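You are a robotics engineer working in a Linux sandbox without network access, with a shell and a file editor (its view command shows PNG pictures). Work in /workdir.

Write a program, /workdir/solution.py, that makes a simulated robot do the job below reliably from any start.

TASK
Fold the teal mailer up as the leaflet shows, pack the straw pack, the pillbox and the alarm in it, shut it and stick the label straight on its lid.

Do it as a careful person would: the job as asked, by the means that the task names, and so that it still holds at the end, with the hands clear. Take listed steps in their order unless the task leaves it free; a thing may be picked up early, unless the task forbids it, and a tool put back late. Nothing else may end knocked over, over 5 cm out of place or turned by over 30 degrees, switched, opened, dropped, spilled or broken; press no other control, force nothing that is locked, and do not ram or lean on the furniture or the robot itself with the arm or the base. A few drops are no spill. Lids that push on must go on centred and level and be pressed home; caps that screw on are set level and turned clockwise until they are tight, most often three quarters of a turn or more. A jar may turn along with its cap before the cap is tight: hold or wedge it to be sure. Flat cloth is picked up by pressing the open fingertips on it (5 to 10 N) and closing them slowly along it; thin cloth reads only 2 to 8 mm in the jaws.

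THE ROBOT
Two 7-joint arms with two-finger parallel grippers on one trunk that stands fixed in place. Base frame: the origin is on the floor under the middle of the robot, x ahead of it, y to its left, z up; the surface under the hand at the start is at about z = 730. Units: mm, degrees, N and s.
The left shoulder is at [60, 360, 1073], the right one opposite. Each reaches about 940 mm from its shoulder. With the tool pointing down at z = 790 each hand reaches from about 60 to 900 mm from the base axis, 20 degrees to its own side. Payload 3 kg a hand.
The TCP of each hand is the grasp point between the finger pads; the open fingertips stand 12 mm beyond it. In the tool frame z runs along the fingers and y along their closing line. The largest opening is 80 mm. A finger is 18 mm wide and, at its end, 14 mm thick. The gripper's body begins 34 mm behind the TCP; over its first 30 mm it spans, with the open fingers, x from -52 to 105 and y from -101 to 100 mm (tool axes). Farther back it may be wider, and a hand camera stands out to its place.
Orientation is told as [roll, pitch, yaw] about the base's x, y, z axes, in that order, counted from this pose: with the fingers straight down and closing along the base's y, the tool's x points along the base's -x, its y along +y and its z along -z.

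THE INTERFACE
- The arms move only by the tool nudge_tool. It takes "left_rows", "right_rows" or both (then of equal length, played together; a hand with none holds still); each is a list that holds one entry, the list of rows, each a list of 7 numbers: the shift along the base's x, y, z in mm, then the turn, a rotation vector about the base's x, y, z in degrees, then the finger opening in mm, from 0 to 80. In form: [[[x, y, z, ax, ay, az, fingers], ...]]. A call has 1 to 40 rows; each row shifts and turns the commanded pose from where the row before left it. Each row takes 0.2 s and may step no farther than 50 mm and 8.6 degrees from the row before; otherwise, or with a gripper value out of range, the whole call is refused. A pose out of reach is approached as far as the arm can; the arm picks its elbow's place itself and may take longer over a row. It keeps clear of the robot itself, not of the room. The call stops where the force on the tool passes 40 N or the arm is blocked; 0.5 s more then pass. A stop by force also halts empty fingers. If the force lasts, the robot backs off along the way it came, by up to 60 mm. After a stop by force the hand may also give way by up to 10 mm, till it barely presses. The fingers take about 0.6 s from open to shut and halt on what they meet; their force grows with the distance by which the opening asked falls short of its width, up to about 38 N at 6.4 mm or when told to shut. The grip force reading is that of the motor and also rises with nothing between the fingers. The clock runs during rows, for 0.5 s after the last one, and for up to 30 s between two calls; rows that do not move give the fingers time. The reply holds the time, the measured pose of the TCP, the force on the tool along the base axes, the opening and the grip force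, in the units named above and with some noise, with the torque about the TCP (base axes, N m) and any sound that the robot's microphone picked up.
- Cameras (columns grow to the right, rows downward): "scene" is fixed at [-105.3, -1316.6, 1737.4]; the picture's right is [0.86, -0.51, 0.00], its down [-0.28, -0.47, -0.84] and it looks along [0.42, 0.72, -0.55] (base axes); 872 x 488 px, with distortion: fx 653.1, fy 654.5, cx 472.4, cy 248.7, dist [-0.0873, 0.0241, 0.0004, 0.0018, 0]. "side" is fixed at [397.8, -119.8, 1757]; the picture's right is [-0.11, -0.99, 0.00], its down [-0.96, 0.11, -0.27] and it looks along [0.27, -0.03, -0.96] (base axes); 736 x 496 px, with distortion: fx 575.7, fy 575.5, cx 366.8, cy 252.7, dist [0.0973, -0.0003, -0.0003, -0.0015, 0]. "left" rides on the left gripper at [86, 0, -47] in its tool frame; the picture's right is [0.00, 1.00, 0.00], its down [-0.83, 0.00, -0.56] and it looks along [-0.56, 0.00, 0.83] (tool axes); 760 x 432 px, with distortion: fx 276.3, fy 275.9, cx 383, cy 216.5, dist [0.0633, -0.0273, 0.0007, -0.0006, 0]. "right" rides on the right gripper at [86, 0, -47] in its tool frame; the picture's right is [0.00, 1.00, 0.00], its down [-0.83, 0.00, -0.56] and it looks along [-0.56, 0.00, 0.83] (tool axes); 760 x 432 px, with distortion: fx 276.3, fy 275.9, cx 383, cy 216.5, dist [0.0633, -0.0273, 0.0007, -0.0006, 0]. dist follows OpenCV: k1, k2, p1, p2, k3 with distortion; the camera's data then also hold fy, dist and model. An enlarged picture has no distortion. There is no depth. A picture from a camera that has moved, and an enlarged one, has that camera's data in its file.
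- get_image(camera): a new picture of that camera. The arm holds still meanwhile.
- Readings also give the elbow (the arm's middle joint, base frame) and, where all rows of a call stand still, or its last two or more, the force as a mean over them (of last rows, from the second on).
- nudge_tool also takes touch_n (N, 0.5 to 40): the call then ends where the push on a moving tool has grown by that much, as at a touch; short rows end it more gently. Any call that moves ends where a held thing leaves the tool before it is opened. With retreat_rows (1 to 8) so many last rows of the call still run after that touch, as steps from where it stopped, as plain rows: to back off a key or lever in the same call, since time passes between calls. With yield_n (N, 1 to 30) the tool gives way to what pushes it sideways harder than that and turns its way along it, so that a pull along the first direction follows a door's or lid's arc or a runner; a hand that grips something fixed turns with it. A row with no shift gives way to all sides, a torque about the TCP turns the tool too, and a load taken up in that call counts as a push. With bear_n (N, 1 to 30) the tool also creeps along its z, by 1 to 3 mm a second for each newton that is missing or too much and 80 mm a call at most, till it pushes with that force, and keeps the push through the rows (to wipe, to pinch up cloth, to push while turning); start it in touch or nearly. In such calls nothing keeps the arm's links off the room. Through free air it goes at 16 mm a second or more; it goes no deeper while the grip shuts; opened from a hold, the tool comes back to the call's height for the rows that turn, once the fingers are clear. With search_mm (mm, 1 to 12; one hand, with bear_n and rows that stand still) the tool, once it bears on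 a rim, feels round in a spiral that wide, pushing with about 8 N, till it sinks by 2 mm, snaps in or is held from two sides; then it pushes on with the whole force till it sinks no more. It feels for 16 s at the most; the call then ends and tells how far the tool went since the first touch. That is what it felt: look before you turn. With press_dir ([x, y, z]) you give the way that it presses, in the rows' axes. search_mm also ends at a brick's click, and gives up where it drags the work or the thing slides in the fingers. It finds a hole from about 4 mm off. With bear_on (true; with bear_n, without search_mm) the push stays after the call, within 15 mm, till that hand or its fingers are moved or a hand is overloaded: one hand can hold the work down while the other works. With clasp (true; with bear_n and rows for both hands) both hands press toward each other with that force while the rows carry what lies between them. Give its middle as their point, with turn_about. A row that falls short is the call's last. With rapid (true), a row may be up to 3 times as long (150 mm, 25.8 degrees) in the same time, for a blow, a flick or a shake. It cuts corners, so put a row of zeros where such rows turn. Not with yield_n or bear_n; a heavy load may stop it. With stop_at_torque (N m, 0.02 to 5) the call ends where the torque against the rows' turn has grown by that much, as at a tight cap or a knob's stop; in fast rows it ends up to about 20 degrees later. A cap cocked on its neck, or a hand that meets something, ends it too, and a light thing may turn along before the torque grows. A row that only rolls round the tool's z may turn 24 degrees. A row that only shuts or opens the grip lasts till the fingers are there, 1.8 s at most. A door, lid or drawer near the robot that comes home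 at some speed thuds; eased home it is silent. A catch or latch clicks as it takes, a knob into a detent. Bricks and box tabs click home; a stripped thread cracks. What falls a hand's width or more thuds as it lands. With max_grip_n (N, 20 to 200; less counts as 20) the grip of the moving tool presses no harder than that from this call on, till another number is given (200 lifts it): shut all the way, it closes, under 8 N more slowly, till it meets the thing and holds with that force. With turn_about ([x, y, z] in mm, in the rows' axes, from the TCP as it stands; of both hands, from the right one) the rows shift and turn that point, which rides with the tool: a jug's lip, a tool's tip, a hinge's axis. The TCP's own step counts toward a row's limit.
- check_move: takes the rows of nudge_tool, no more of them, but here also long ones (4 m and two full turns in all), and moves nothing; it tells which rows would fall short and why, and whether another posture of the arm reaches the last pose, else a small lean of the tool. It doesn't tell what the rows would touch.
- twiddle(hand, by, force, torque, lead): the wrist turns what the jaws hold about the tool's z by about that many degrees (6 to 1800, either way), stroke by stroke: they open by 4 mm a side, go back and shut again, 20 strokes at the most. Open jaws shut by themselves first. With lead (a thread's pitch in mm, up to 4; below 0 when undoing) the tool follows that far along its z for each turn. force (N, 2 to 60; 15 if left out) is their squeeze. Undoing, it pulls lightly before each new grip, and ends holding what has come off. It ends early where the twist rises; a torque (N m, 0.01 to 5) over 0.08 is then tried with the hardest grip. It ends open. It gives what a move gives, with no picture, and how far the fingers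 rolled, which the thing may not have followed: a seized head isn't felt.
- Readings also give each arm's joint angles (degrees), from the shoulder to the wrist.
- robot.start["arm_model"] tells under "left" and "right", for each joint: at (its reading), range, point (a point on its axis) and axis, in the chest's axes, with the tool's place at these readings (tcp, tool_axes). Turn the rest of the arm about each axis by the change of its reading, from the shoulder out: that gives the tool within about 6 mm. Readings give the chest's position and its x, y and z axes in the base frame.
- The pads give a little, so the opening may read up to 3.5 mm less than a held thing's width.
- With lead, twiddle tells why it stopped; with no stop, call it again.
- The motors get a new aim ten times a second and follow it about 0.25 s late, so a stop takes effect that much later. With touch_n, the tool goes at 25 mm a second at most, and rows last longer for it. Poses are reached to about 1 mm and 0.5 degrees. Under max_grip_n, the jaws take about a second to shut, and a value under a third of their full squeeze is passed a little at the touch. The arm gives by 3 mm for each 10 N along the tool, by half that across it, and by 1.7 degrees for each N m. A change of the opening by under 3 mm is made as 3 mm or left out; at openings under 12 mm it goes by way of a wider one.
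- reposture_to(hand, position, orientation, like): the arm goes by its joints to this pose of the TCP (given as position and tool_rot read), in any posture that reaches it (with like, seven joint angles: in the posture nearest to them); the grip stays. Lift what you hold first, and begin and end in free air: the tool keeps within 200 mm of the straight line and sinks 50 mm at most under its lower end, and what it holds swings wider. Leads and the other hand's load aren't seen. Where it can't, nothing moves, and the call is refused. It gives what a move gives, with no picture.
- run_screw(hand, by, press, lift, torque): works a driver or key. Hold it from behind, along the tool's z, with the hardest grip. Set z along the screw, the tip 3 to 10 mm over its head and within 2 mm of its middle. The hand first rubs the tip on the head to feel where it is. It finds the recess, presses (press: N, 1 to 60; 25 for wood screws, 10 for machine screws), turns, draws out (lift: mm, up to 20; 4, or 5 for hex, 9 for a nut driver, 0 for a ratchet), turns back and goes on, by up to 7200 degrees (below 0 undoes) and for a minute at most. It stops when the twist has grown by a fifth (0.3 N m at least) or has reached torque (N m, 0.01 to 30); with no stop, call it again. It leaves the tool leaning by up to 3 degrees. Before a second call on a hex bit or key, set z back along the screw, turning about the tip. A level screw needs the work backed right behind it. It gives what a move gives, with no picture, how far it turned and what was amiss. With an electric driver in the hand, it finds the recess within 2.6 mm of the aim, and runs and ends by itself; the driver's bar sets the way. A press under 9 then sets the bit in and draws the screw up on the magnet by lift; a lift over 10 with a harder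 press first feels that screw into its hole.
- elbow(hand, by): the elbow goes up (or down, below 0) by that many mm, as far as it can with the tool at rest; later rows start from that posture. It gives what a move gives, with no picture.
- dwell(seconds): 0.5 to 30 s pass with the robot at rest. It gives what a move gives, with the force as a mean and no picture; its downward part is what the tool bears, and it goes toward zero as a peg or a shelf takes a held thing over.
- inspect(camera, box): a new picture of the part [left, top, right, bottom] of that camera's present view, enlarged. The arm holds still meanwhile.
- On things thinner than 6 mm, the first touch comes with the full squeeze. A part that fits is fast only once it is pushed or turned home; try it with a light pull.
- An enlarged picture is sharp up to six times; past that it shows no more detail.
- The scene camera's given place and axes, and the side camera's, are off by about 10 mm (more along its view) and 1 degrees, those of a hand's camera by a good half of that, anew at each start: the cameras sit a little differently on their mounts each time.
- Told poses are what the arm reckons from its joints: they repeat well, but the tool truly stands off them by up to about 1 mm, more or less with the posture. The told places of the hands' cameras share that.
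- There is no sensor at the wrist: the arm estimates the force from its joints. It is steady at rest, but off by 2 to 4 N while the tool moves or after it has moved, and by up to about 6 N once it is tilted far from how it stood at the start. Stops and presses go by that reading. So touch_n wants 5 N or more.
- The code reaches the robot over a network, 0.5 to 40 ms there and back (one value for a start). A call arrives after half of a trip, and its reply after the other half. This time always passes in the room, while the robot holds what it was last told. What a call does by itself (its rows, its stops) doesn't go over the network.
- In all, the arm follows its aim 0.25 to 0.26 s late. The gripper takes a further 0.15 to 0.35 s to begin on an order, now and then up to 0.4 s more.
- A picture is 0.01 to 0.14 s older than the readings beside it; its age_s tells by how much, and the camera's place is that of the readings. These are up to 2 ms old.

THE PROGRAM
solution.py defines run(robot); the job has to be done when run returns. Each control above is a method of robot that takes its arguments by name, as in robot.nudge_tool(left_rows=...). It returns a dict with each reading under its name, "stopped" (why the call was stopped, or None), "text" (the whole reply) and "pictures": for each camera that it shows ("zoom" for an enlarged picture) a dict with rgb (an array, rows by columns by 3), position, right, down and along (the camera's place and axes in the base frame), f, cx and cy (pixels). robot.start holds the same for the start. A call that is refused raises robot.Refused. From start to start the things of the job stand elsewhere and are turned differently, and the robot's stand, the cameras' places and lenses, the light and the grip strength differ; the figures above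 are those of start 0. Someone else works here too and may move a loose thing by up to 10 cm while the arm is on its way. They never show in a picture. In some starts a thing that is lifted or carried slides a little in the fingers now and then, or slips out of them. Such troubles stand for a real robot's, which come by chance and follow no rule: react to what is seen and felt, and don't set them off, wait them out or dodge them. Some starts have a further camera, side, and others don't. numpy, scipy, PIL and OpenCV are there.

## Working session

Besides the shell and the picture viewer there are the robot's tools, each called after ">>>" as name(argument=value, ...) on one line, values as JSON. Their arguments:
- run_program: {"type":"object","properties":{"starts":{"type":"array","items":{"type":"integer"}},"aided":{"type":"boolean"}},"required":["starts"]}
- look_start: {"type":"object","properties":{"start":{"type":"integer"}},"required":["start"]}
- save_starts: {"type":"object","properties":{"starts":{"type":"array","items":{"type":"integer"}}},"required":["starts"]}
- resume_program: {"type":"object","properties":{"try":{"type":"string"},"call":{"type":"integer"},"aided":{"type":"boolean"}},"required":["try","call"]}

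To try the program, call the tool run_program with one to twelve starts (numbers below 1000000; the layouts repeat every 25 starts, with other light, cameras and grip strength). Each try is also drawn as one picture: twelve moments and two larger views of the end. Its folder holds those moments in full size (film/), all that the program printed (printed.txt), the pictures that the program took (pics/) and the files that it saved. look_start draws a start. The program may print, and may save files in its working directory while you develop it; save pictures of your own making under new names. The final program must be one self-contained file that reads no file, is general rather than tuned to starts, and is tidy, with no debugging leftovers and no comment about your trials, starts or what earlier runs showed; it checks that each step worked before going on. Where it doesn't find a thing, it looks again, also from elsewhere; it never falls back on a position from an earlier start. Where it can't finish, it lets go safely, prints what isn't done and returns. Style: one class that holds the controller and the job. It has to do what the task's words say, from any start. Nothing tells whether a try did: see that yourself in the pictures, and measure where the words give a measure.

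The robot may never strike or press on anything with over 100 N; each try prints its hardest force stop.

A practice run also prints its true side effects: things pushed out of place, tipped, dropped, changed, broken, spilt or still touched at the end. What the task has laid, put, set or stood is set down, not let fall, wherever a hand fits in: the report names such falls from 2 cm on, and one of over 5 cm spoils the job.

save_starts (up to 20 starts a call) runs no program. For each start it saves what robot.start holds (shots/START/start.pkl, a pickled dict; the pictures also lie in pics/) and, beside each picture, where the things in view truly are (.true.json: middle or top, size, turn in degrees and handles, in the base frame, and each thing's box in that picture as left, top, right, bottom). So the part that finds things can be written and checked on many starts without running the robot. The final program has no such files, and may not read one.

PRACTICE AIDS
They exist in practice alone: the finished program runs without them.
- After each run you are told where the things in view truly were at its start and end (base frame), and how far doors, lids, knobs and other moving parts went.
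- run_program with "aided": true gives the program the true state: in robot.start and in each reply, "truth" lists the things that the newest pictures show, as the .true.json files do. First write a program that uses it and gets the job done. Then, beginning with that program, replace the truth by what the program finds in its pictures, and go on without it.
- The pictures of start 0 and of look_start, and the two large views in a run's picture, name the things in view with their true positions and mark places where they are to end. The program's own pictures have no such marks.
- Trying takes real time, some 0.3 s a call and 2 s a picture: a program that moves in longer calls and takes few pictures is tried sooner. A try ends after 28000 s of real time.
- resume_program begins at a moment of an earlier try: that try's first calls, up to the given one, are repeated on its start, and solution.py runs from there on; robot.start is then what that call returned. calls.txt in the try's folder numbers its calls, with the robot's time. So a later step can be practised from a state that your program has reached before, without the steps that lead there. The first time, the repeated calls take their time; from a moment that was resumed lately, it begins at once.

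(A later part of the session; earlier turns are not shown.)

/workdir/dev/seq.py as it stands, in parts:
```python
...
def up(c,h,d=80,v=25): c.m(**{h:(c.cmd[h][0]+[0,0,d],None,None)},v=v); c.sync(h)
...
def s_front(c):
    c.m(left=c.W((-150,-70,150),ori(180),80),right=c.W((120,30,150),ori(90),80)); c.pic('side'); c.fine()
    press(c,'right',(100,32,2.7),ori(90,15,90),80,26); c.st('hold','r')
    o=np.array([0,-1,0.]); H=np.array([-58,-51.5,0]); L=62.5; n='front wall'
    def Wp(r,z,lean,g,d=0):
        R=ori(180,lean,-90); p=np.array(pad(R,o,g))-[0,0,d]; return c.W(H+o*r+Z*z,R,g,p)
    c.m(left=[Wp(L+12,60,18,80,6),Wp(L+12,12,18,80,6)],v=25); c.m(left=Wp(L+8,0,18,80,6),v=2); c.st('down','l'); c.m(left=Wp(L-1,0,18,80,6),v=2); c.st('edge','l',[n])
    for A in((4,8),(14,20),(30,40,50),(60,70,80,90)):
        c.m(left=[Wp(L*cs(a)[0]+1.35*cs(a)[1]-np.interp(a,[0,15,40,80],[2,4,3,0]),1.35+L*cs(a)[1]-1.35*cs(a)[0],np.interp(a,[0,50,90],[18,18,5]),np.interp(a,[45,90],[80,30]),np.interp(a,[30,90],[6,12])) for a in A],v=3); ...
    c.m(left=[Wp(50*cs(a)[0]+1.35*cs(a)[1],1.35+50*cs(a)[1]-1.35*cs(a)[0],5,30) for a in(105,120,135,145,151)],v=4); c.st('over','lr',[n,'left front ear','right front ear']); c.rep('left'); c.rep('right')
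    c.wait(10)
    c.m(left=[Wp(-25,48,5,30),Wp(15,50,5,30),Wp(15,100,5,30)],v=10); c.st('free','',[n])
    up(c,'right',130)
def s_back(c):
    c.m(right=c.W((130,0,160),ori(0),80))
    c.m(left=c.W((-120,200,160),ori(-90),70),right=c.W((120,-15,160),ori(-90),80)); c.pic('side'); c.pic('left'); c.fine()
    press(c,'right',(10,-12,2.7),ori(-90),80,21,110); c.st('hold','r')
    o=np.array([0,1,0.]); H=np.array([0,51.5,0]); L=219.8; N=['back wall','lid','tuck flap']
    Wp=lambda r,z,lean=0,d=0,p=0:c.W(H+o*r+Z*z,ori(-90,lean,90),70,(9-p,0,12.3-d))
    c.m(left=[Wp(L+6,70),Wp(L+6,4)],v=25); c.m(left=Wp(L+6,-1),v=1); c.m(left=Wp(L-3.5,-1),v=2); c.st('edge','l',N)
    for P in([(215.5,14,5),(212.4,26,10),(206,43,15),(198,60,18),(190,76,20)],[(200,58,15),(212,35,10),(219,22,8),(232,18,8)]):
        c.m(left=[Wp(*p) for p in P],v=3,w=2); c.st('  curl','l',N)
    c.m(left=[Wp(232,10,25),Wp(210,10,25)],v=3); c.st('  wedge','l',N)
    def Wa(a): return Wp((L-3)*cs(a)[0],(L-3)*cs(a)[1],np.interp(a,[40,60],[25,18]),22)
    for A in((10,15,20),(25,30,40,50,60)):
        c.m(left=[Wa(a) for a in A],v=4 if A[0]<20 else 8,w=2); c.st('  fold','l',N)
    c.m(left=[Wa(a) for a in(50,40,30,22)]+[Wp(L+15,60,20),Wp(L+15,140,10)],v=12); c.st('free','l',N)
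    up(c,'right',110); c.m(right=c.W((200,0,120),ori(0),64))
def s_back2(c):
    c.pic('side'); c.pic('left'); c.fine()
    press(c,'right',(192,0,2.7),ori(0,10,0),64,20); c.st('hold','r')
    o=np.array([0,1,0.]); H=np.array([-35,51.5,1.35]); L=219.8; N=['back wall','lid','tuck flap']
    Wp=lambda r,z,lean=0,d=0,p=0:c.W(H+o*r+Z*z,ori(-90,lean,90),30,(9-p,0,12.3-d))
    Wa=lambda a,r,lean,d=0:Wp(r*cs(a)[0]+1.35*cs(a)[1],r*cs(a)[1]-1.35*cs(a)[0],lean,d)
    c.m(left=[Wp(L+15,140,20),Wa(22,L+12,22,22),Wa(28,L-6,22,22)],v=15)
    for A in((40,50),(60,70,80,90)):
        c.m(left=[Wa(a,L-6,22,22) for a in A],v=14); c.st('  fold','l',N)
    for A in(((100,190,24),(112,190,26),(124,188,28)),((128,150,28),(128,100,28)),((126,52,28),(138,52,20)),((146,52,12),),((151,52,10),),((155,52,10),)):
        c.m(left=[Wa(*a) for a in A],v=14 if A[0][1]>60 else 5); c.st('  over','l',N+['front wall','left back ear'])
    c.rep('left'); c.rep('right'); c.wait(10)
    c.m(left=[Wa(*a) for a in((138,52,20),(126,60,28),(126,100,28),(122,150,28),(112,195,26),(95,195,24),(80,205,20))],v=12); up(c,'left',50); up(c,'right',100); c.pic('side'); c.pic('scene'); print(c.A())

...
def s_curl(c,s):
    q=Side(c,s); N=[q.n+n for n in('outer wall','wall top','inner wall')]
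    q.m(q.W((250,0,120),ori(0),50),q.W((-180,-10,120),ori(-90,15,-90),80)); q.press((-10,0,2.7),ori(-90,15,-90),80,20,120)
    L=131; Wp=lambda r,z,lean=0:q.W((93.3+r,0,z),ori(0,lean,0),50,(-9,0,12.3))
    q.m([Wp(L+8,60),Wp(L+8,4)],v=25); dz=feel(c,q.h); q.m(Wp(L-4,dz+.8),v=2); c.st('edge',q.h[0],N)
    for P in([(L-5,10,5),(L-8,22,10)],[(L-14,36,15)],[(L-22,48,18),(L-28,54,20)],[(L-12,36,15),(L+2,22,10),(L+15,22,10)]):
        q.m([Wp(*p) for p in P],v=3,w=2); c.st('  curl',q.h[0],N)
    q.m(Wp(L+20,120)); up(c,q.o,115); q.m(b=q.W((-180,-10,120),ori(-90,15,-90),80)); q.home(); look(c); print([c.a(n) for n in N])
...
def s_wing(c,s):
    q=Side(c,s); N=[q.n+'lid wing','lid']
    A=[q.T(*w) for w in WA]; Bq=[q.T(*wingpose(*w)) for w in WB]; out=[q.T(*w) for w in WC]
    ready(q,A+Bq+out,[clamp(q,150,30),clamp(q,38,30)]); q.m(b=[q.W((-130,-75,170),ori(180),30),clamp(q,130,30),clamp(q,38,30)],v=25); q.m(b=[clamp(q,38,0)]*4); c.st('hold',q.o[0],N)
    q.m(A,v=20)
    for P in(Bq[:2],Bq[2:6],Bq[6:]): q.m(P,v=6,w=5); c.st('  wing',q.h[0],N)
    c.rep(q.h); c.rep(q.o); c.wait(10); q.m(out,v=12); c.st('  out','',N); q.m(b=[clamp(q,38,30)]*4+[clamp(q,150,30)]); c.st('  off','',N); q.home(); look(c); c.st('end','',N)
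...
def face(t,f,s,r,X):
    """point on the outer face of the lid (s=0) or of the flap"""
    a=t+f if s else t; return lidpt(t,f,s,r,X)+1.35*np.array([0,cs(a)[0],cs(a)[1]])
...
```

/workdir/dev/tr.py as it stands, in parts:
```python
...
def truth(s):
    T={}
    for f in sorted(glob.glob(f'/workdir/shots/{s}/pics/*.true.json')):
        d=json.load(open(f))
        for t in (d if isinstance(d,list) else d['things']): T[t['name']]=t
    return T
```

```bash
cd /workdir; ls runs | tail -12; tail -n 2 runs/06[1-9]*/printed.txt runs/07*/printed.txt; ls runs/061*
```

```text
061_start100
061_start101
061_start102
061_start103
061_start104
061_start105
061_start110
061_start112
061_start114
061_start116
061_start120
061_start122
==> runs/061_start100/printed.txt <==
1798115448.3546882 1798115482.3805573

==> runs/061_start101/printed.txt <==
1798115494.665439 1798115526.0064235

==> runs/061_start102/printed.txt <==
1798115493.232987 1798115522.4853423

==> runs/061_start103/printed.txt <==
1798115448.1515396 1798115485.135803

==> runs/061_start104/printed.txt <==
1798115490.2137194 1798115521.3823438

==> runs/061_start105/printed.txt <==
1798115446.6220546 1798115482.3262036

==> runs/061_start110/printed.txt <==
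1798115447.8976998 1798115481.9063833

==> runs/061_start112/printed.txt <==
1798115499.082987 1798115527.4624171

==> runs/061_start114/printed.txt <==
1798115392.251004 1798115428.7857637

==> runs/061_start116/printed.txt <==
1798115392.4188619 1798115431.912649

==> runs/061_start120/printed.txt <==
1798115390.9982214 1798115427.4600344

==> runs/061_start122/printed.txt <==
1798115390.8975906 1798115429.4458718
runs/061_start100:
calls.txt
film
film.png
pics
printed.txt
solution.py
views.pkl

runs/061_start101:
calls.txt
film
film.png
pics
printed.txt
solution.py
views.pkl

runs/061_start102:
calls.txt
film
film.png
pics
printed.txt
solution.py
views.pkl

runs/061_start103:
calls.txt
film
film.png
pics
printed.txt
solution.py
views.pkl

runs/061_start104:
calls.txt
film
film.png
pics
printed.txt
solution.py
views.pkl

runs/061_start105:
calls.txt
film
film.png
pics
printed.txt
solution.py
views.pkl

runs/061_start110:
calls.txt
film
film.png
pics
printed.txt
solution.py
views.pkl

runs/061_start112:
calls.txt
film
film.png
pics
printed.txt
solution.py
views.pkl

runs/061_start114:
calls.txt
film
film.png
pics
printed.txt
solution.py
views.pkl

runs/061_start116:
calls.txt
film
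film.png
pics
printed.txt
solution.py
views.pkl

runs/061_start120:
calls.txt
film
film.png
pics
printed.txt
solution.py
views.pkl

runs/061_start122:
calls.txt
film
film.png
pics
printed.txt
solution.py
views.pkltail: cannot open 'runs/07*/printed.txt' for reading: No such file or directory
```

```bash
cd /workdir; python - <<'E'
import pickle,cv2,numpy as np,glob
rows=[]
for s in(100,102,105,114,116,122):
    V=pickle.load(open(f'runs/061_start{s}/views.pkl','rb'))
    rows.append(np.hstack([cv2.resize(V[i]['pic']['rgb'][:,:,::-1],(475,270),interpolation=cv2.INTER_AREA) for i in(0,1,2,7)]))
    print(s,[(v['tag'],v['hand'][0]) for v in V] if s==100 else '',{k:V[0]['pic'][k] for k in('f','cx','cy','dist')},V[0]['pic']['rgb'].shape,V[1]['pic']['f'])
cv2.imwrite('pics/t.png',np.vstack(rows))
E
```

```text
100 [('survey', 'l'), ('survey', 'r'), ('over', 'l'), ('over', 'r'), ('diag', 'l'), ('diag', 'r'), ('straw pack', 'l'), ('label', 'r'), ('pillbox', 'l'), ('alarm', 'l'), ('label', 'r')] {'f': 276.3, 'cx': 383.0, 'cy': 216.5, 'dist': array([ 0.0633, -0.0273,  0.0007, -0.0006,  0.    ])} (432, 760, 3) 276.3
102  {'f': 276.3, 'cx': 383.0, 'cy': 216.5, 'dist': array([ 0.0633, -0.0273,  0.0007, -0.0006,  0.    ])} (432, 760, 3) 276.3
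105  {'f': 276.3, 'cx': 383.0, 'cy': 216.5, 'dist': array([ 0.0633, -0.0273,  0.0007, -0.0006,  0.    ])} (432, 760, 3) 276.3
114  {'f': 276.3, 'cx': 383.0, 'cy': 216.5, 'dist': array([ 0.0633, -0.0273,  0.0007, -0.0006,  0.    ])} (432, 760, 3) 276.3
116  {'f': 276.3, 'cx': 383.0, 'cy': 216.5, 'dist': array([ 0.0633, -0.0273,  0.0007, -0.0006,  0.    ])} (432, 760, 3) 276.3
122  {'f': 276.3, 'cx': 383.0, 'cy': 216.5, 'dist': array([ 0.0633, -0.0273,  0.0007, -0.0006,  0.    ])} (432, 760, 3) 276.3
```

View /workdir/pics/t.png

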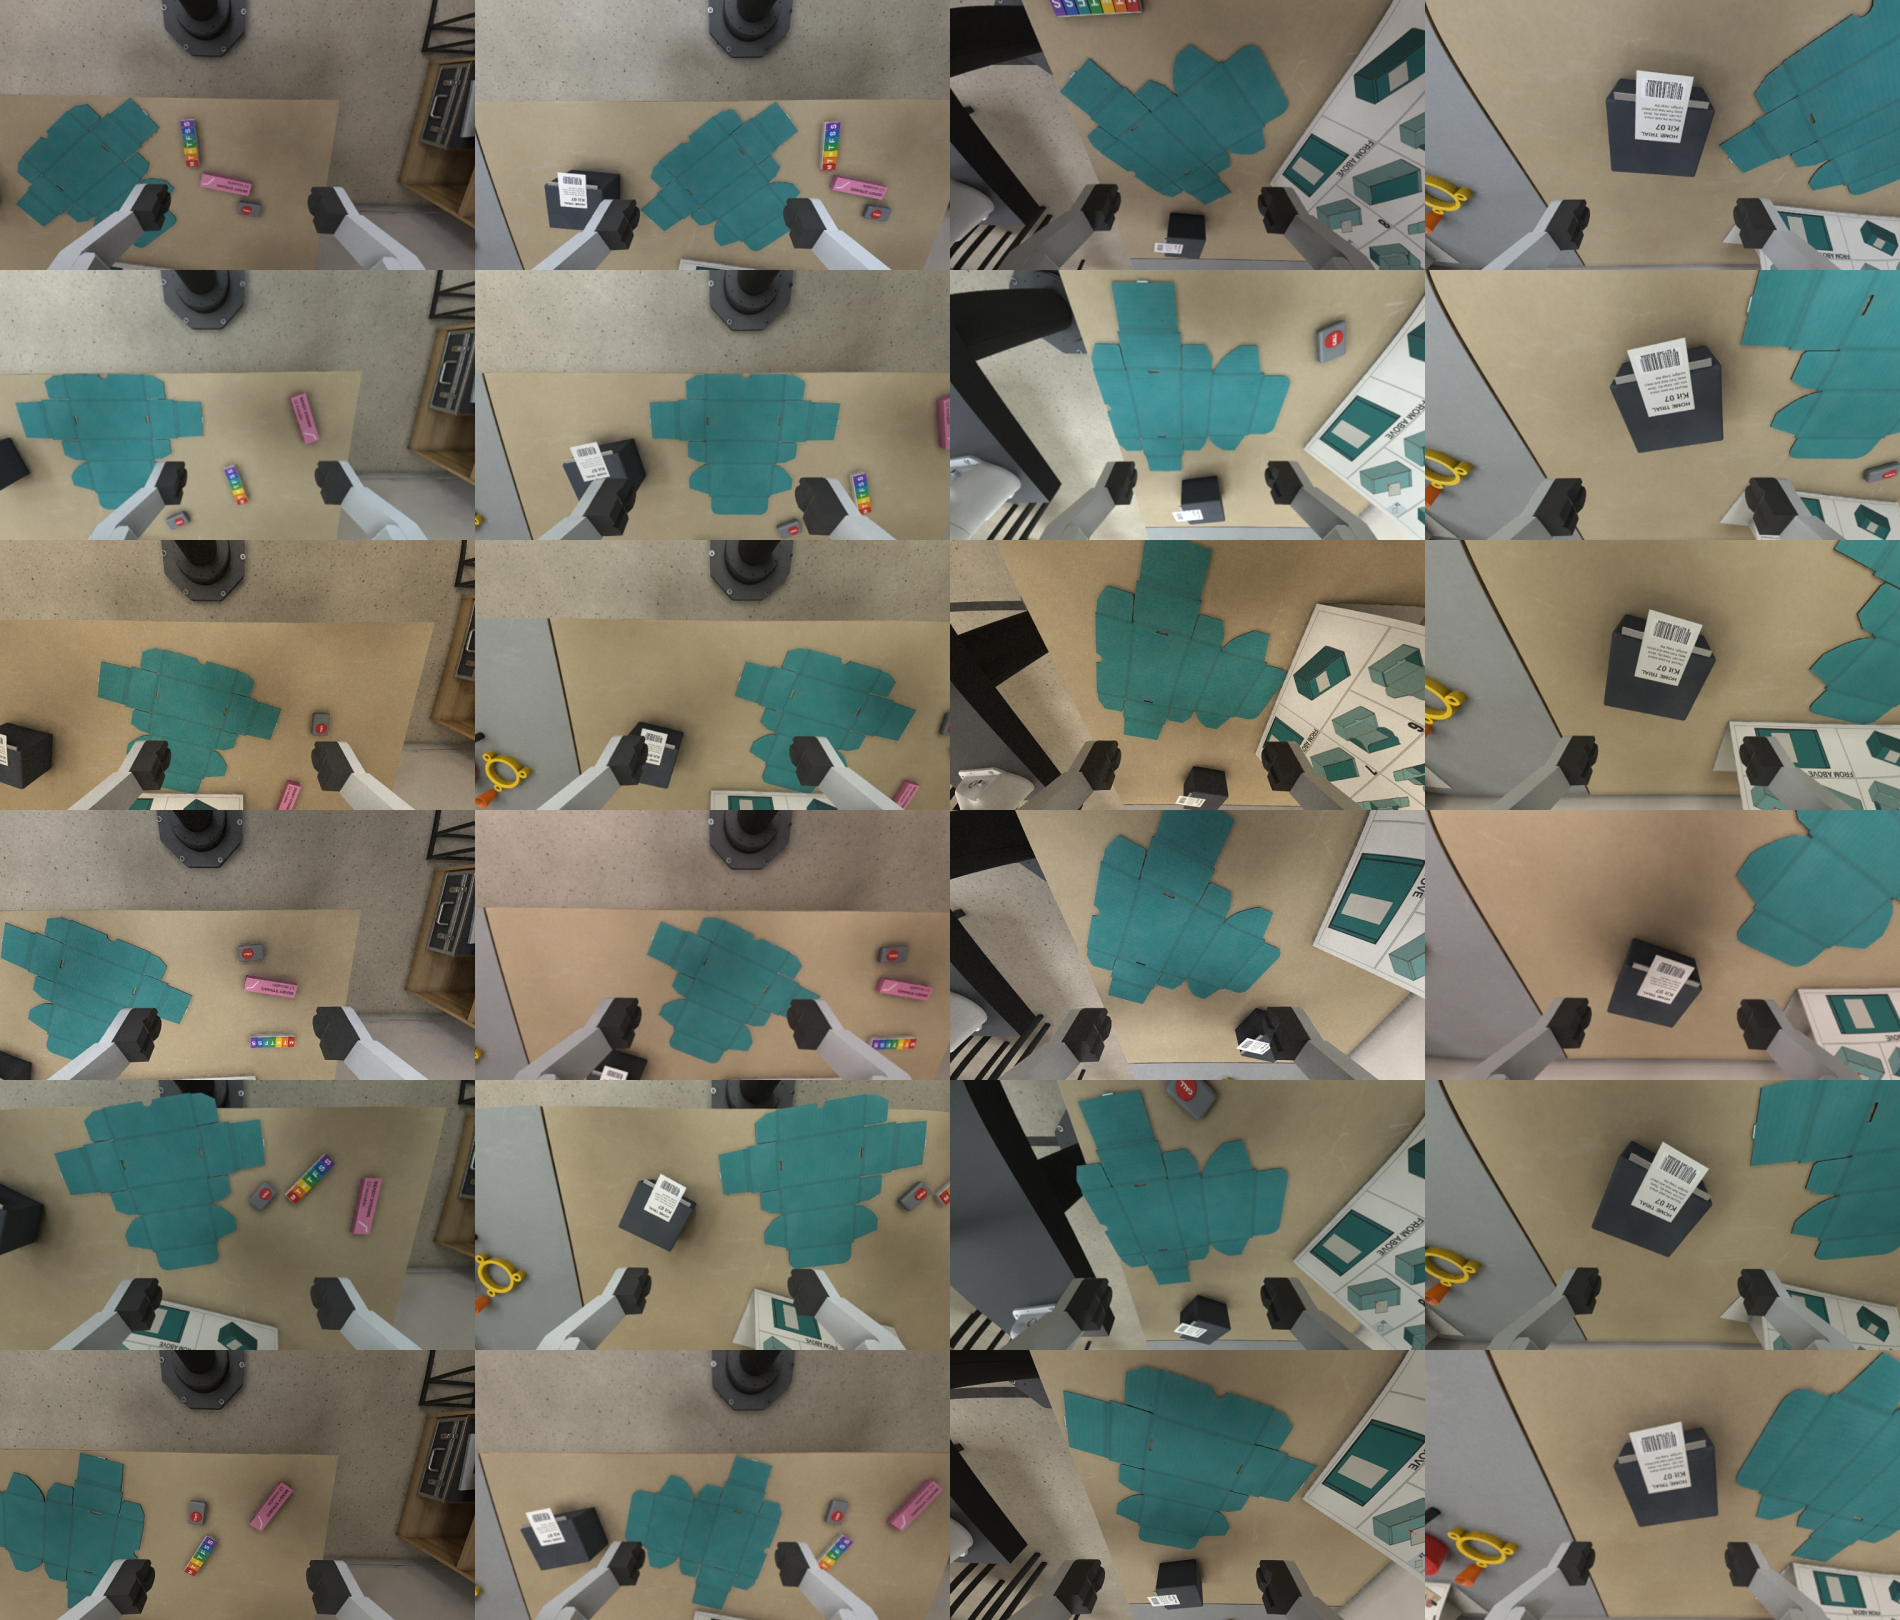

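```bash
cd /workdir; ls runs/052_start6/pics/*left.png runs/053_start6/pics/*left.png runs/055_start6/pics/*left.png | tr '\n' ' '; python - <<'E'
import pickle,cv2,numpy as np,glob
V=pickle.load(open('runs/061_start114/views.pkl','rb')); a=V[2]['pic']['rgb'][:,:,::-1]
V2=pickle.load(open('runs/061_start105/views.pkl','rb')); b=V2[2]['pic']['rgb'][:,:,::-1]
c=cv2.imread(sorted(glob.glob('runs/053_start6/pics/*left.png'))[-1]); d=cv2.imread(sorted(glob.glob('runs/055_start6/pics/*left.png'))[-1])
def tl(a):
    f=a.astype('f4'); t=(f[...,1]-f[...,2])/(f[...,1]+f[...,2]+10); return cv2.cvtColor(np.clip(t*400+80,0,255).astype('u1'),cv2.COLOR_GRAY2BGR)
z=lambda a,x,y:cv2.resize(a[y:y+108,x:x+190],None,fx=4,fy=4,interpolation=cv2.INTER_NEAREST)
cv2.imwrite('pics/t.png',np.vstack([np.hstack([z(a,210,210),z(tl(a),210,210)]),np.hstack([c,tl(c)]),np.hstack([d,tl(d)])]))
for s in sorted(glob.glob('runs/061_start*')):
    V=pickle.load(open(s+'/views.pkl','rb')); print(s[-3:],V[-1]['truth'].get('leaflet'))
E
```

```text
runs/052_start6/pics/277_left.png runs/052_start6/pics/297_left.png runs/052_start6/pics/336_left.png runs/052_start6/pics/346_left.png runs/052_start6/pics/355_left.png runs/053_start6/pics/372_left.png runs/055_start6/pics/390_left.png runs/055_start6/pics/393_left.png runs/055_start6/pics/416_left.png 100 None
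101 None
102 None
103 None
104 {'name': 'leaflet', 'centre': [877.0, -258.0, 863.0], 'size': [420.0, 193.0, 265.0], 'yaw': -87.0, 'tilt': 0, 'foot_top_z': [730.0, 995.0]}
105 None
110 None
112 None
114 None
116 None
120 {'name': 'leaflet', 'centre': [953.0, 160.0, 863.0], 'size': [420.0, 193.0, 265.0], 'yaw': -77.0, 'tilt': 0, 'foot_top_z': [730.0, 995.0]}
122 None
```

View /workdir/pics/t.png

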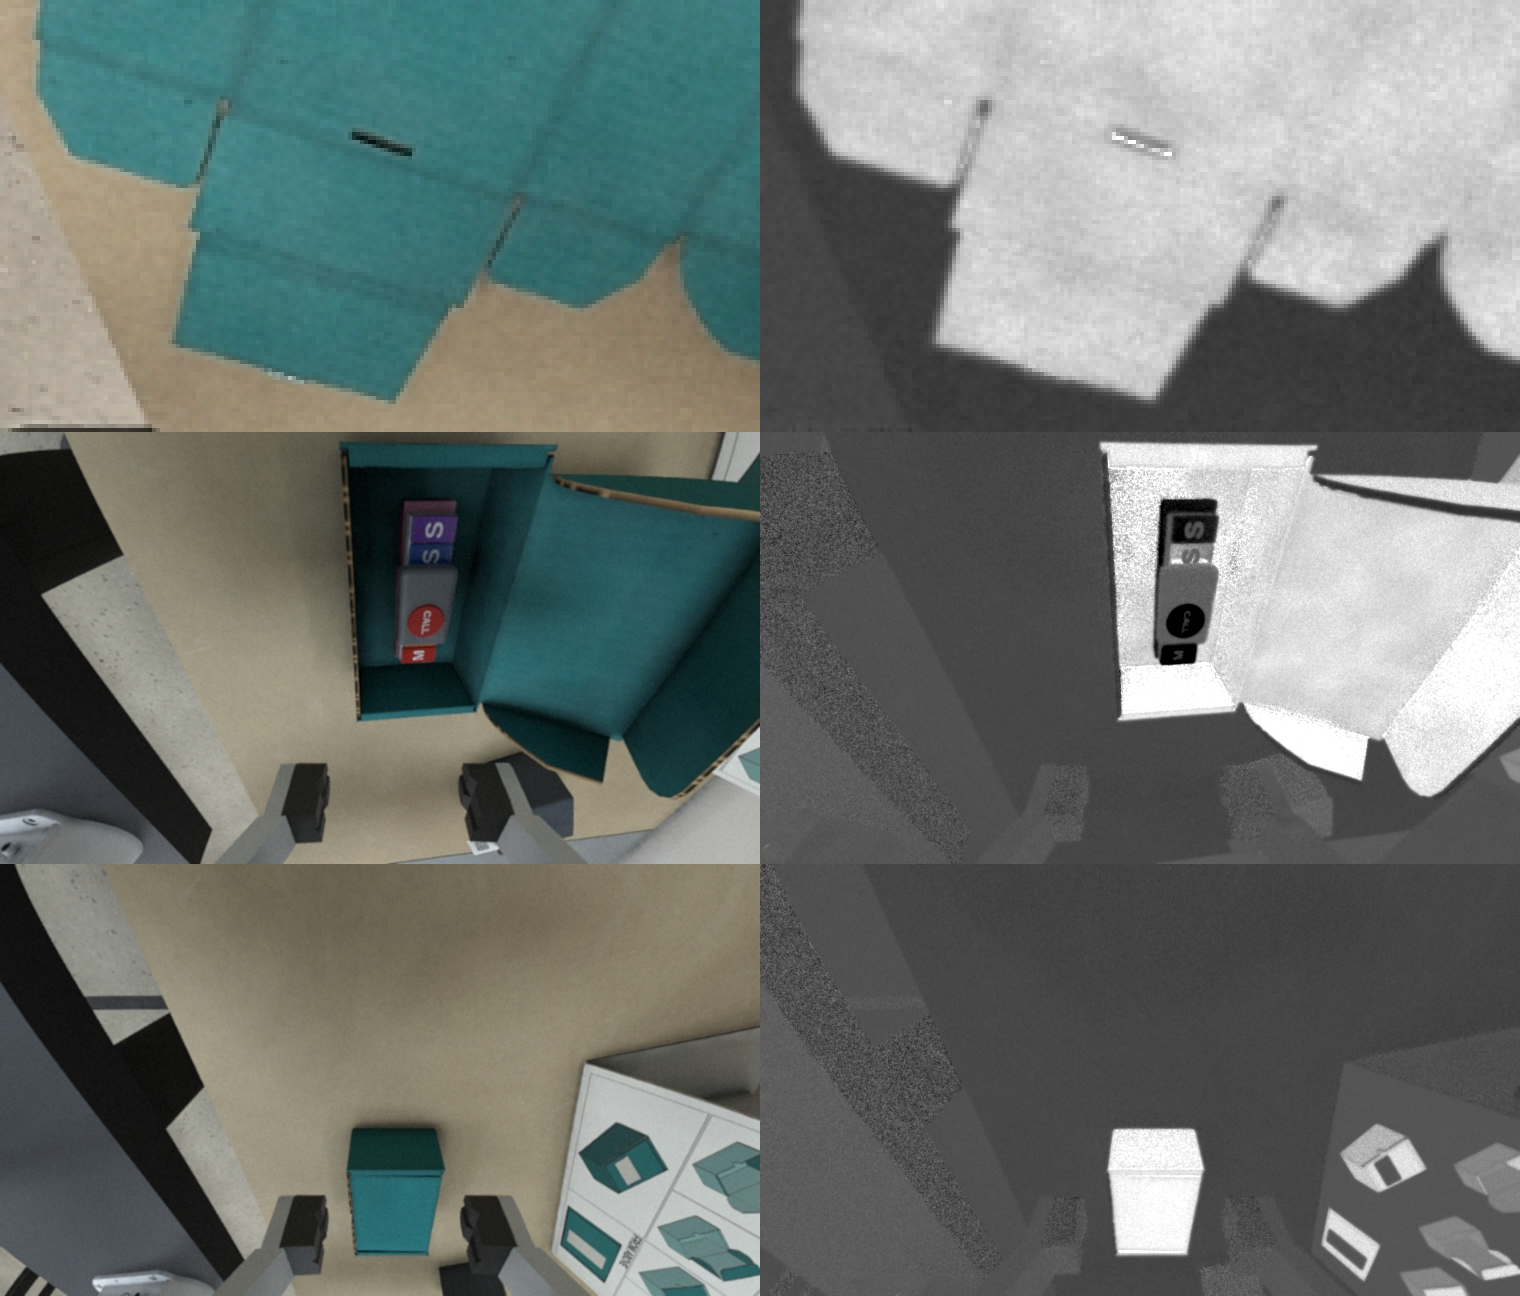

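```bash
mkdir -p /workdir/src; cd /workdir
cat > src/a_head.py <<'E'
"""Folds the teal mailer, packs it, shuts it and labels it with two arms and their cameras.

Units are mm, degrees, N and s. The mailer's frame has its origin under the middle of the floor
panel, X along the long side, Y toward the lid and Z up. A pose is (TCP, tool axes, jaw opening).
Steps that are done on both sides are written for the right side and mirrored for the left.
"""
import cv2
import numpy as np
from scipy.spatial.transform import Rotation

HANDS = ('left', 'right')
SIDES = {1: 'right', -1: 'left'}
TABLE = 730.0
TABLE_COLOUR = np.array([1.0, 0.89, 0.69])
UP = np.array([0.0, 0.0, 1.0])
TOOL_DOWN = np.diag([-1.0, 1.0, -1.0])
TIP = 12.3                      # from the TCP to the fingertips
CARD = 2.7                      # thickness of the card
HALF = CARD / 2
LID_TOP = 65.7

ITEMS = {'straw pack': (130, 36, 16), 'pillbox': (119, 32, 16), 'alarm': (62, 40, 15)}
FEEDER = (120, 118, 75)
LABEL = (55, 80)
LABEL_AHEAD = 43                # from the feeder's middle to the label's
LABEL_TAB = 26                  # the stiff end of the label that overhangs the peel bar
LABEL_X = 21                    # where the leaflet shows the label on the lid


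# ---------------------------------------------------------------------------- geometry

def cos_sin(angle):
    return np.cos(np.radians(angle)), np.sin(np.radians(angle))


def wrap(angle, period=360):
    return (angle + period / 2) % period - period / 2


def turn(vector):
    """The matrix of a rotation vector."""
    return cv2.Rodrigues(np.radians(np.array(vector, float)))[0]


def turn_between(first, second):
    return Rotation.from_matrix(second @ first.T).as_rotvec(degrees=True)


def frame(place):
    """Origin and axes of something that stands on the table at (x, y, yaw)."""
    return np.array([place[0], place[1], TABLE]), turn([0, 0, place[2]])


def placed(place, points):
    """Points of a thing's own frame, flat or with heights, in the base frame."""
    origin, axes = frame(place)
    points = np.asarray(points, float)
    size = points.shape[-1]
    return points @ axes[:size, :size].T + origin[:size]


def rectangle(length, width):
    return np.array([(-1, -1), (1, -1), (1, 1), (-1, 1)]) * (length / 2, width / 2)


def at_height(points, z):
    return np.c_[points, np.full(len(points), float(z))]


def rim_samples(outline, spacing):
    """Points along a counter-clockwise outline, and its outward normals there."""
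    points, normals = [], []
    for start, end in zip(outline, np.roll(outline, -1, 0)):
        length = np.linalg.norm(end - start)
        count = max(1, int(length / spacing))
        points += [start + (end - start) * (i + 0.5) / count for i in range(count)]
        normals += [np.array([end[1] - start[1], start[0] - end[0]]) / length] * count
    return np.array(points), np.array(normals)


def distance_outside(outline, points):
    """How far each point lies outside an outline; below zero inside it."""
    outline = np.asarray(outline, np.float32)
    return -np.array([cv2.pointPolygonTest(outline, (float(x), float(y)), True) for x, y in points])


def climb(score, start, steps, halvings):
    """Maximises a score by stepping along one coordinate at a time."""
    best, steps = np.array(start, float), np.array(steps, float)
    top = score(best)
    for _ in range(halvings + 1):
        for _ in range(20):
            before = top
            for move in np.diag(steps):
                for trial in (best + move, best - move):
                    value = score(trial)
                    if value > top:
                        best, top = trial, value
                        break
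            if top == before:
                break
        steps /= 2
    return best, top


# ---------------------------------------------------------------------------- the mailer

def mailer_panels():
    """For each panel: its parent, its crease, its outline in the flat blank and its rim."""
    def both_x(half):
        return half + [(-x, y) for x, y in half[::-1]]

    def both_y(half):
        return half + [(x, -y) for x, y in half[::-1]]

    ear = [(90, 55), (133.5, 54.8), (137.5, 59), (137.3, 96.5), (112.5, 111), (90, 112.3)]
    wing = [(82, 118), (91, 118.8), (98.5, 121.5), (109, 128), (121, 139.3), (128.5, 148.5),
            (136, 160), (136, 189), (82, 208.7)]
    flap = [(77.4, 214.4), (77.5, 248), (76, 257), (70.5, 265), (64, 269.5), (56, 271.3)]
    front = [(1, -103.4), (7, -106), (12, -114), (90, -114), (90, -51.5)]
    rows = [('floor', None, (0, 0), (0, 0), both_x([(93.3, -51.5), (93.3, 51.5)])),
            ('front wall', 'floor', (0, -51.5), (0, -1), both_x(front)),
            ('back wall', 'floor', (0, 51.5), (0, 1), both_x([(90, 51.5), (90, 114.5)])),
            ('lid', 'back wall', (0, 114.5), (0, 1), both_x([(82.5, 114.5), (82.5, 214.4)])),
            ('tuck flap', 'lid', (0, 214.4), (0, 1), both_x(flap))]
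    for sign, side in SIDES.items():
        for name, parent, crease, outline in (
                ('front ear', 'front wall', 90, [(x, -y) for x, y in ear]),
                ('back ear', 'back wall', 90, ear),
                ('outer wall', 'floor', 93.3, both_y([(93.3, 53), (156.3, 53)])),
                ('wall top', f'{side} outer wall', 156.3, both_y([(156.3, 49), (163, 48.6)])),
                ('inner wall', f'{side} wall top', 163, both_y([(163, 48.6), (224.2, 45.5)])),
                ('lid wing', 'lid', 82, wing)):
            rows.append((f'{side} {name}', parent, (sign * crease, 0), (sign, 0),
                         [(sign * x, y) for x, y in outline]))
    panels = {}
    for name, parent, crease, outward, outline in rows:
        outline = np.array(outline, float)
        if cv2.contourArea(outline.astype(np.float32), oriented=True) < 0:
            outline = outline[::-1]
        rim, normals = rim_samples(outline, 6)
        panels[name] = dict(parent=parent, crease=np.array([*crease, HALF]), outline=outline,
                            axis=np.cross([*outward, 0], UP), rim=rim, normals=normals)
    for name, panel in panels.items():
        beyond = panel['rim'] + panel['normals']
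        joined = [other for key, other in panels.items()
                  if key == panel['parent'] or other['parent'] == name]
        panel['creased'] = np.any([distance_outside(other['outline'], beyond) < 0
                                   for other in joined], axis=0)
    return panels


PANELS = mailer_panels()


def panel_frames(place, fold):
    """For each panel, the shift and turn that take it from the flat blank to the base frame."""
    frames = {}
    for name, panel in PANELS.items():
        if panel['parent'] is None:
            frames[name] = frame(place)
            continue
        shift, axes = frames[panel['parent']]
        bend = turn(panel['axis'] * fold[name])
        frames[name] = shift + axes @ (panel['crease'] - bend @ panel['crease']), axes @ bend
    return frames


def facing_height(view, shift, axes):
    """The height in the blank of that face of a panel which a camera sees."""
    return CARD if (view['eye'] - shift) @ axes[:, 2] > HALF else 0.0


def mailer_faces(view, frames):
    return [at_height(PANELS[name]['outline'], facing_height(view, shift, axes)) @ axes.T + shift
            for name, (shift, axes) in frames.items()]


# ---------------------------------------------------------------------------- pictures

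def aim_view(view, mount):
    """The view with its camera set off from the told place by a turn and a shift of its mount."""
    axes = turn(mount[:3]) @ view['told axes']
    return dict(view, axes=axes, eye=view['told eye'] + mount[3:] @ view['told axes'])


def project(view, points):
    seen = (points - view['eye']) @ view['axes'].T
    depth = np.maximum(seen[..., 2], 5)
    x, y = seen[..., 0] / depth, seen[..., 1] / depth
    k1, k2, p1, p2, k3 = view['dist']
    r2 = np.minimum(x * x + y * y, 3)
    gain = 1 + r2 * (k1 + r2 * (k2 + r2 * k3))
    u = x * gain + 2 * p1 * x * y + p2 * (r2 + 2 * x * x)
    v = y * gain + p1 * (r2 + 2 * y * y) + 2 * p2 * x * y
    return np.clip(np.stack([u, v], -1) * view['focal'] + view['centre'], -5000, 5000)


def sample(image, pixels):
    pixels = np.asarray(pixels, np.float32)
    return cv2.remap(image, pixels[..., 0], pixels[..., 1], cv2.INTER_LINEAR,
                     borderMode=cv2.BORDER_CONSTANT)


def paint(shape, polygons, scale=1.0):
    mask = np.zeros(shape, np.uint8)
    for polygon in polygons:
        corners = np.round(((polygon + 0.5) * scale - 0.5) * 8).astype(np.int32)
        cv2.fillPoly(mask, [corners], 1, shift=3)
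    return mask


def hull(pixels):
    return cv2.convexHull(pixels.astype(np.float32))[:, 0]


def block_outline(view, place, size, base=0.0):
    """The outline in a view of a block that stands at a place."""
    corners = rectangle(*size[:2])
    corners = np.vstack([at_height(corners, base), at_height(corners, base + size[2])])
    return hull(project(view, placed(place, corners)))


def overlap(votes, polygons, scale=1.0):
    """The sum of a map of votes within the polygons."""
    return float(votes[paint(votes.shape, polygons, scale) > 0].sum())


def edge_offsets(image, pixels, normals, reach):
    """Along each normal: how far off the image drops most, and by how much."""
    steps = np.arange(-reach - 3, reach + 3.01, 0.5)
    profiles = sample(image, pixels[:, None] + steps[:, None] * normals[:, None])
    drops = np.maximum(profiles[:, :-4] - profiles[:, 4:], 0)
    steps = steps[2:-2]
    peaks = steps[np.argmax(drops * np.exp(-0.5 * (steps / reach) ** 2), 1)]
    weights = drops ** 2 * (np.abs(steps - peaks[:, None]) <= 2) + 1e-9
    return weights @ steps / weights.sum(1), np.sqrt(weights.max(1))


def unit_normals(view, points, along, beyond):
    """Pixels of rim points, and the normals in the picture that point out of their face."""
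    pixels = project(view, points)
    tangent = project(view, points + along) - pixels
    normals = np.c_[tangent[:, 1], -tangent[:, 0]]
    normals /= np.linalg.norm(normals, axis=1, keepdims=True) + 1e-9
    outward = np.sum((project(view, points + beyond) - pixels) * normals, 1)
    return pixels, normals * np.where(outward < 0, -1, 1)[:, None]


def mailer_edges(view, frames, reach):
    """Matches the model's outline with the teal's: (panel, points, normals, pixels seen)."""
    faces = [project(view, face) for face in mailer_faces(view, frames)]
    model = cv2.morphologyEx(paint(view['teal'].shape, faces), cv2.MORPH_CLOSE, np.ones((5, 5)))
    matches, expected = [], 0
    for name, (shift, axes) in frames.items():
        panel = PANELS[name]
        near = facing_height(view, shift, axes)
        points = at_height(panel['rim'], np.where(panel['creased'], HALF, near) * 0 + near)
        beyond = at_height(panel['normals'], 0)
        points = points + beyond * HALF * 0.7 * panel['creased'][:, None]
        pixels, normals = unit_normals(view, points @ axes.T + shift,
                                       np.cross(UP, beyond) @ axes.T, beyond @ axes.T)
        across = pixels[:, None] + np.array([-4, 0, 2.5, 5])[:, None] * normals[:, None]
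        on_outline = (sample(model, across)[:, 2:] == 0).all(1)
        on_outline &= (sample(view['free'], across) > 0).all(1)
        offsets, drops = edge_offsets(view['green'], pixels, normals, reach)
        seen = pixels + offsets[:, None] * normals
        teal = sample(view['teal'], seen[:, None] + np.array([-2, 2.5])[:, None] * normals[:, None])
        good = on_outline & (drops > 6) & (teal[:, 0] > 0) & (teal[:, 1] == 0)
        expected += on_outline.sum()
        if good.any():
            matches.append((name, points[good], normals[good], seen[good]))
    return matches, expected


def refine(misses, start, prior, spread, tolerance):
    """One robust Gauss-Newton step; also gives the misses before it and the uncertainty."""
    miss = misses(start)
    slopes = np.array([(misses(start + step) - miss) / 0.1 for step in 0.1 * np.eye(len(start))]).T
    weights = 1 / (1 + (miss / tolerance) ** 2) ** 2 / 2
    inverse = np.linalg.inv(slopes.T @ (slopes * weights[:, None]) + np.diag(1 / spread ** 2))
    step = inverse @ (slopes.T @ (miss * weights) + (start - prior) / spread ** 2)
    return start - step, miss, np.sqrt(np.diag(inverse))
E
sed -i 's/at_height(panel\[.rim.\], np.where(panel\[.creased.\], HALF, near) \* 0 + near)/at_height(panel['"'"'rim'"'"'], near)/' src/a_head.py
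python - <<'E'
import sys; sys.path.insert(0,'/workdir/src')
from a_head import *
import pickle,glob
np.set_printoptions(precision=2,suppress=True,linewidth=200)
for s in sorted(glob.glob('/workdir/runs/061_start*')):
    V=pickle.load(open(s+'/views.pkl','rb')); out=[]
    for v in V[2:4]:
        rgb=v['pic']['rgb'].astype('f4'); t=((rgb[...,1]-rgb[...,0])/(rgb[...,1]+rgb[...,0]+10)>.2).astype('u1')
        n,l,st,_=cv2.connectedComponentsWithStats(t); m=(l==1+st[1:,4].argmax()).astype('u1')
        ring=(cv2.dilate(m,np.ones((31,31)))>cv2.dilate(m,np.ones((9,9)))); c=np.median(rgb[ring],0); k=np.median(rgb[m>0],0)
        out+=[c.round(),c/c[0],k/c*[1,.89,.69]]
    print(s[-3:],*out)
E
```

```text
100 [127. 113.  94.] [1.   0.89 0.74] [0.36 0.74 0.72] [131. 120. 100.] [1.   0.92 0.76] [0.36 0.73 0.71]
101 [167. 152. 122.] [1.   0.91 0.73] [0.37 0.74 0.71] [166. 148. 117.] [1.   0.89 0.7 ] [0.38 0.75 0.72]
102 [174. 165. 139.] [1.   0.95 0.8 ] [0.38 0.76 0.72] [140. 129. 104.] [1.   0.92 0.74] [0.39 0.81 0.78]
103 [151. 139. 113.] [1.   0.92 0.75] [0.36 0.73 0.7 ] [153. 142. 114.] [1.   0.93 0.75] [0.37 0.75 0.72]
104 [158. 131.  95.] [1.   0.83 0.6 ] [0.39 0.76 0.74] [135. 112.  83.] [1.   0.83 0.61] [0.4  0.79 0.76]
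105 [149. 128.  93.] [1.   0.86 0.62] [0.36 0.72 0.7 ] [138. 124.  94.] [1.   0.9  0.68] [0.37 0.75 0.73]
110 [169. 142. 108.] [1.   0.84 0.64] [0.35 0.69 0.67] [146. 128.  99.] [1.   0.88 0.68] [0.37 0.72 0.69]
112 [169. 154. 127.] [1.   0.91 0.75] [0.37 0.72 0.7 ] [144. 128. 102.] [1.   0.89 0.71] [0.35 0.71 0.7 ]
114 [152. 136. 111.] [1.   0.89 0.73] [0.38 0.75 0.72] [148. 125.  99.] [1.   0.84 0.67] [0.38 0.76 0.74]
116 [132. 123.  97.] [1.   0.93 0.73] [0.36 0.74 0.73] [136. 124.  99.] [1.   0.91 0.73] [0.38 0.77 0.72]
120 [159. 139. 106.] [1.   0.87 0.67] [0.35 0.69 0.66] [146. 129. 100.] [1.   0.88 0.68] [0.36 0.72 0.69]
122 [134. 118.  93.] [1.   0.88 0.69] [0.36 0.72 0.7 ] [131. 115.  92.] [1.   0.88 0.7 ] [0.36 0.73 0.7 ]
```

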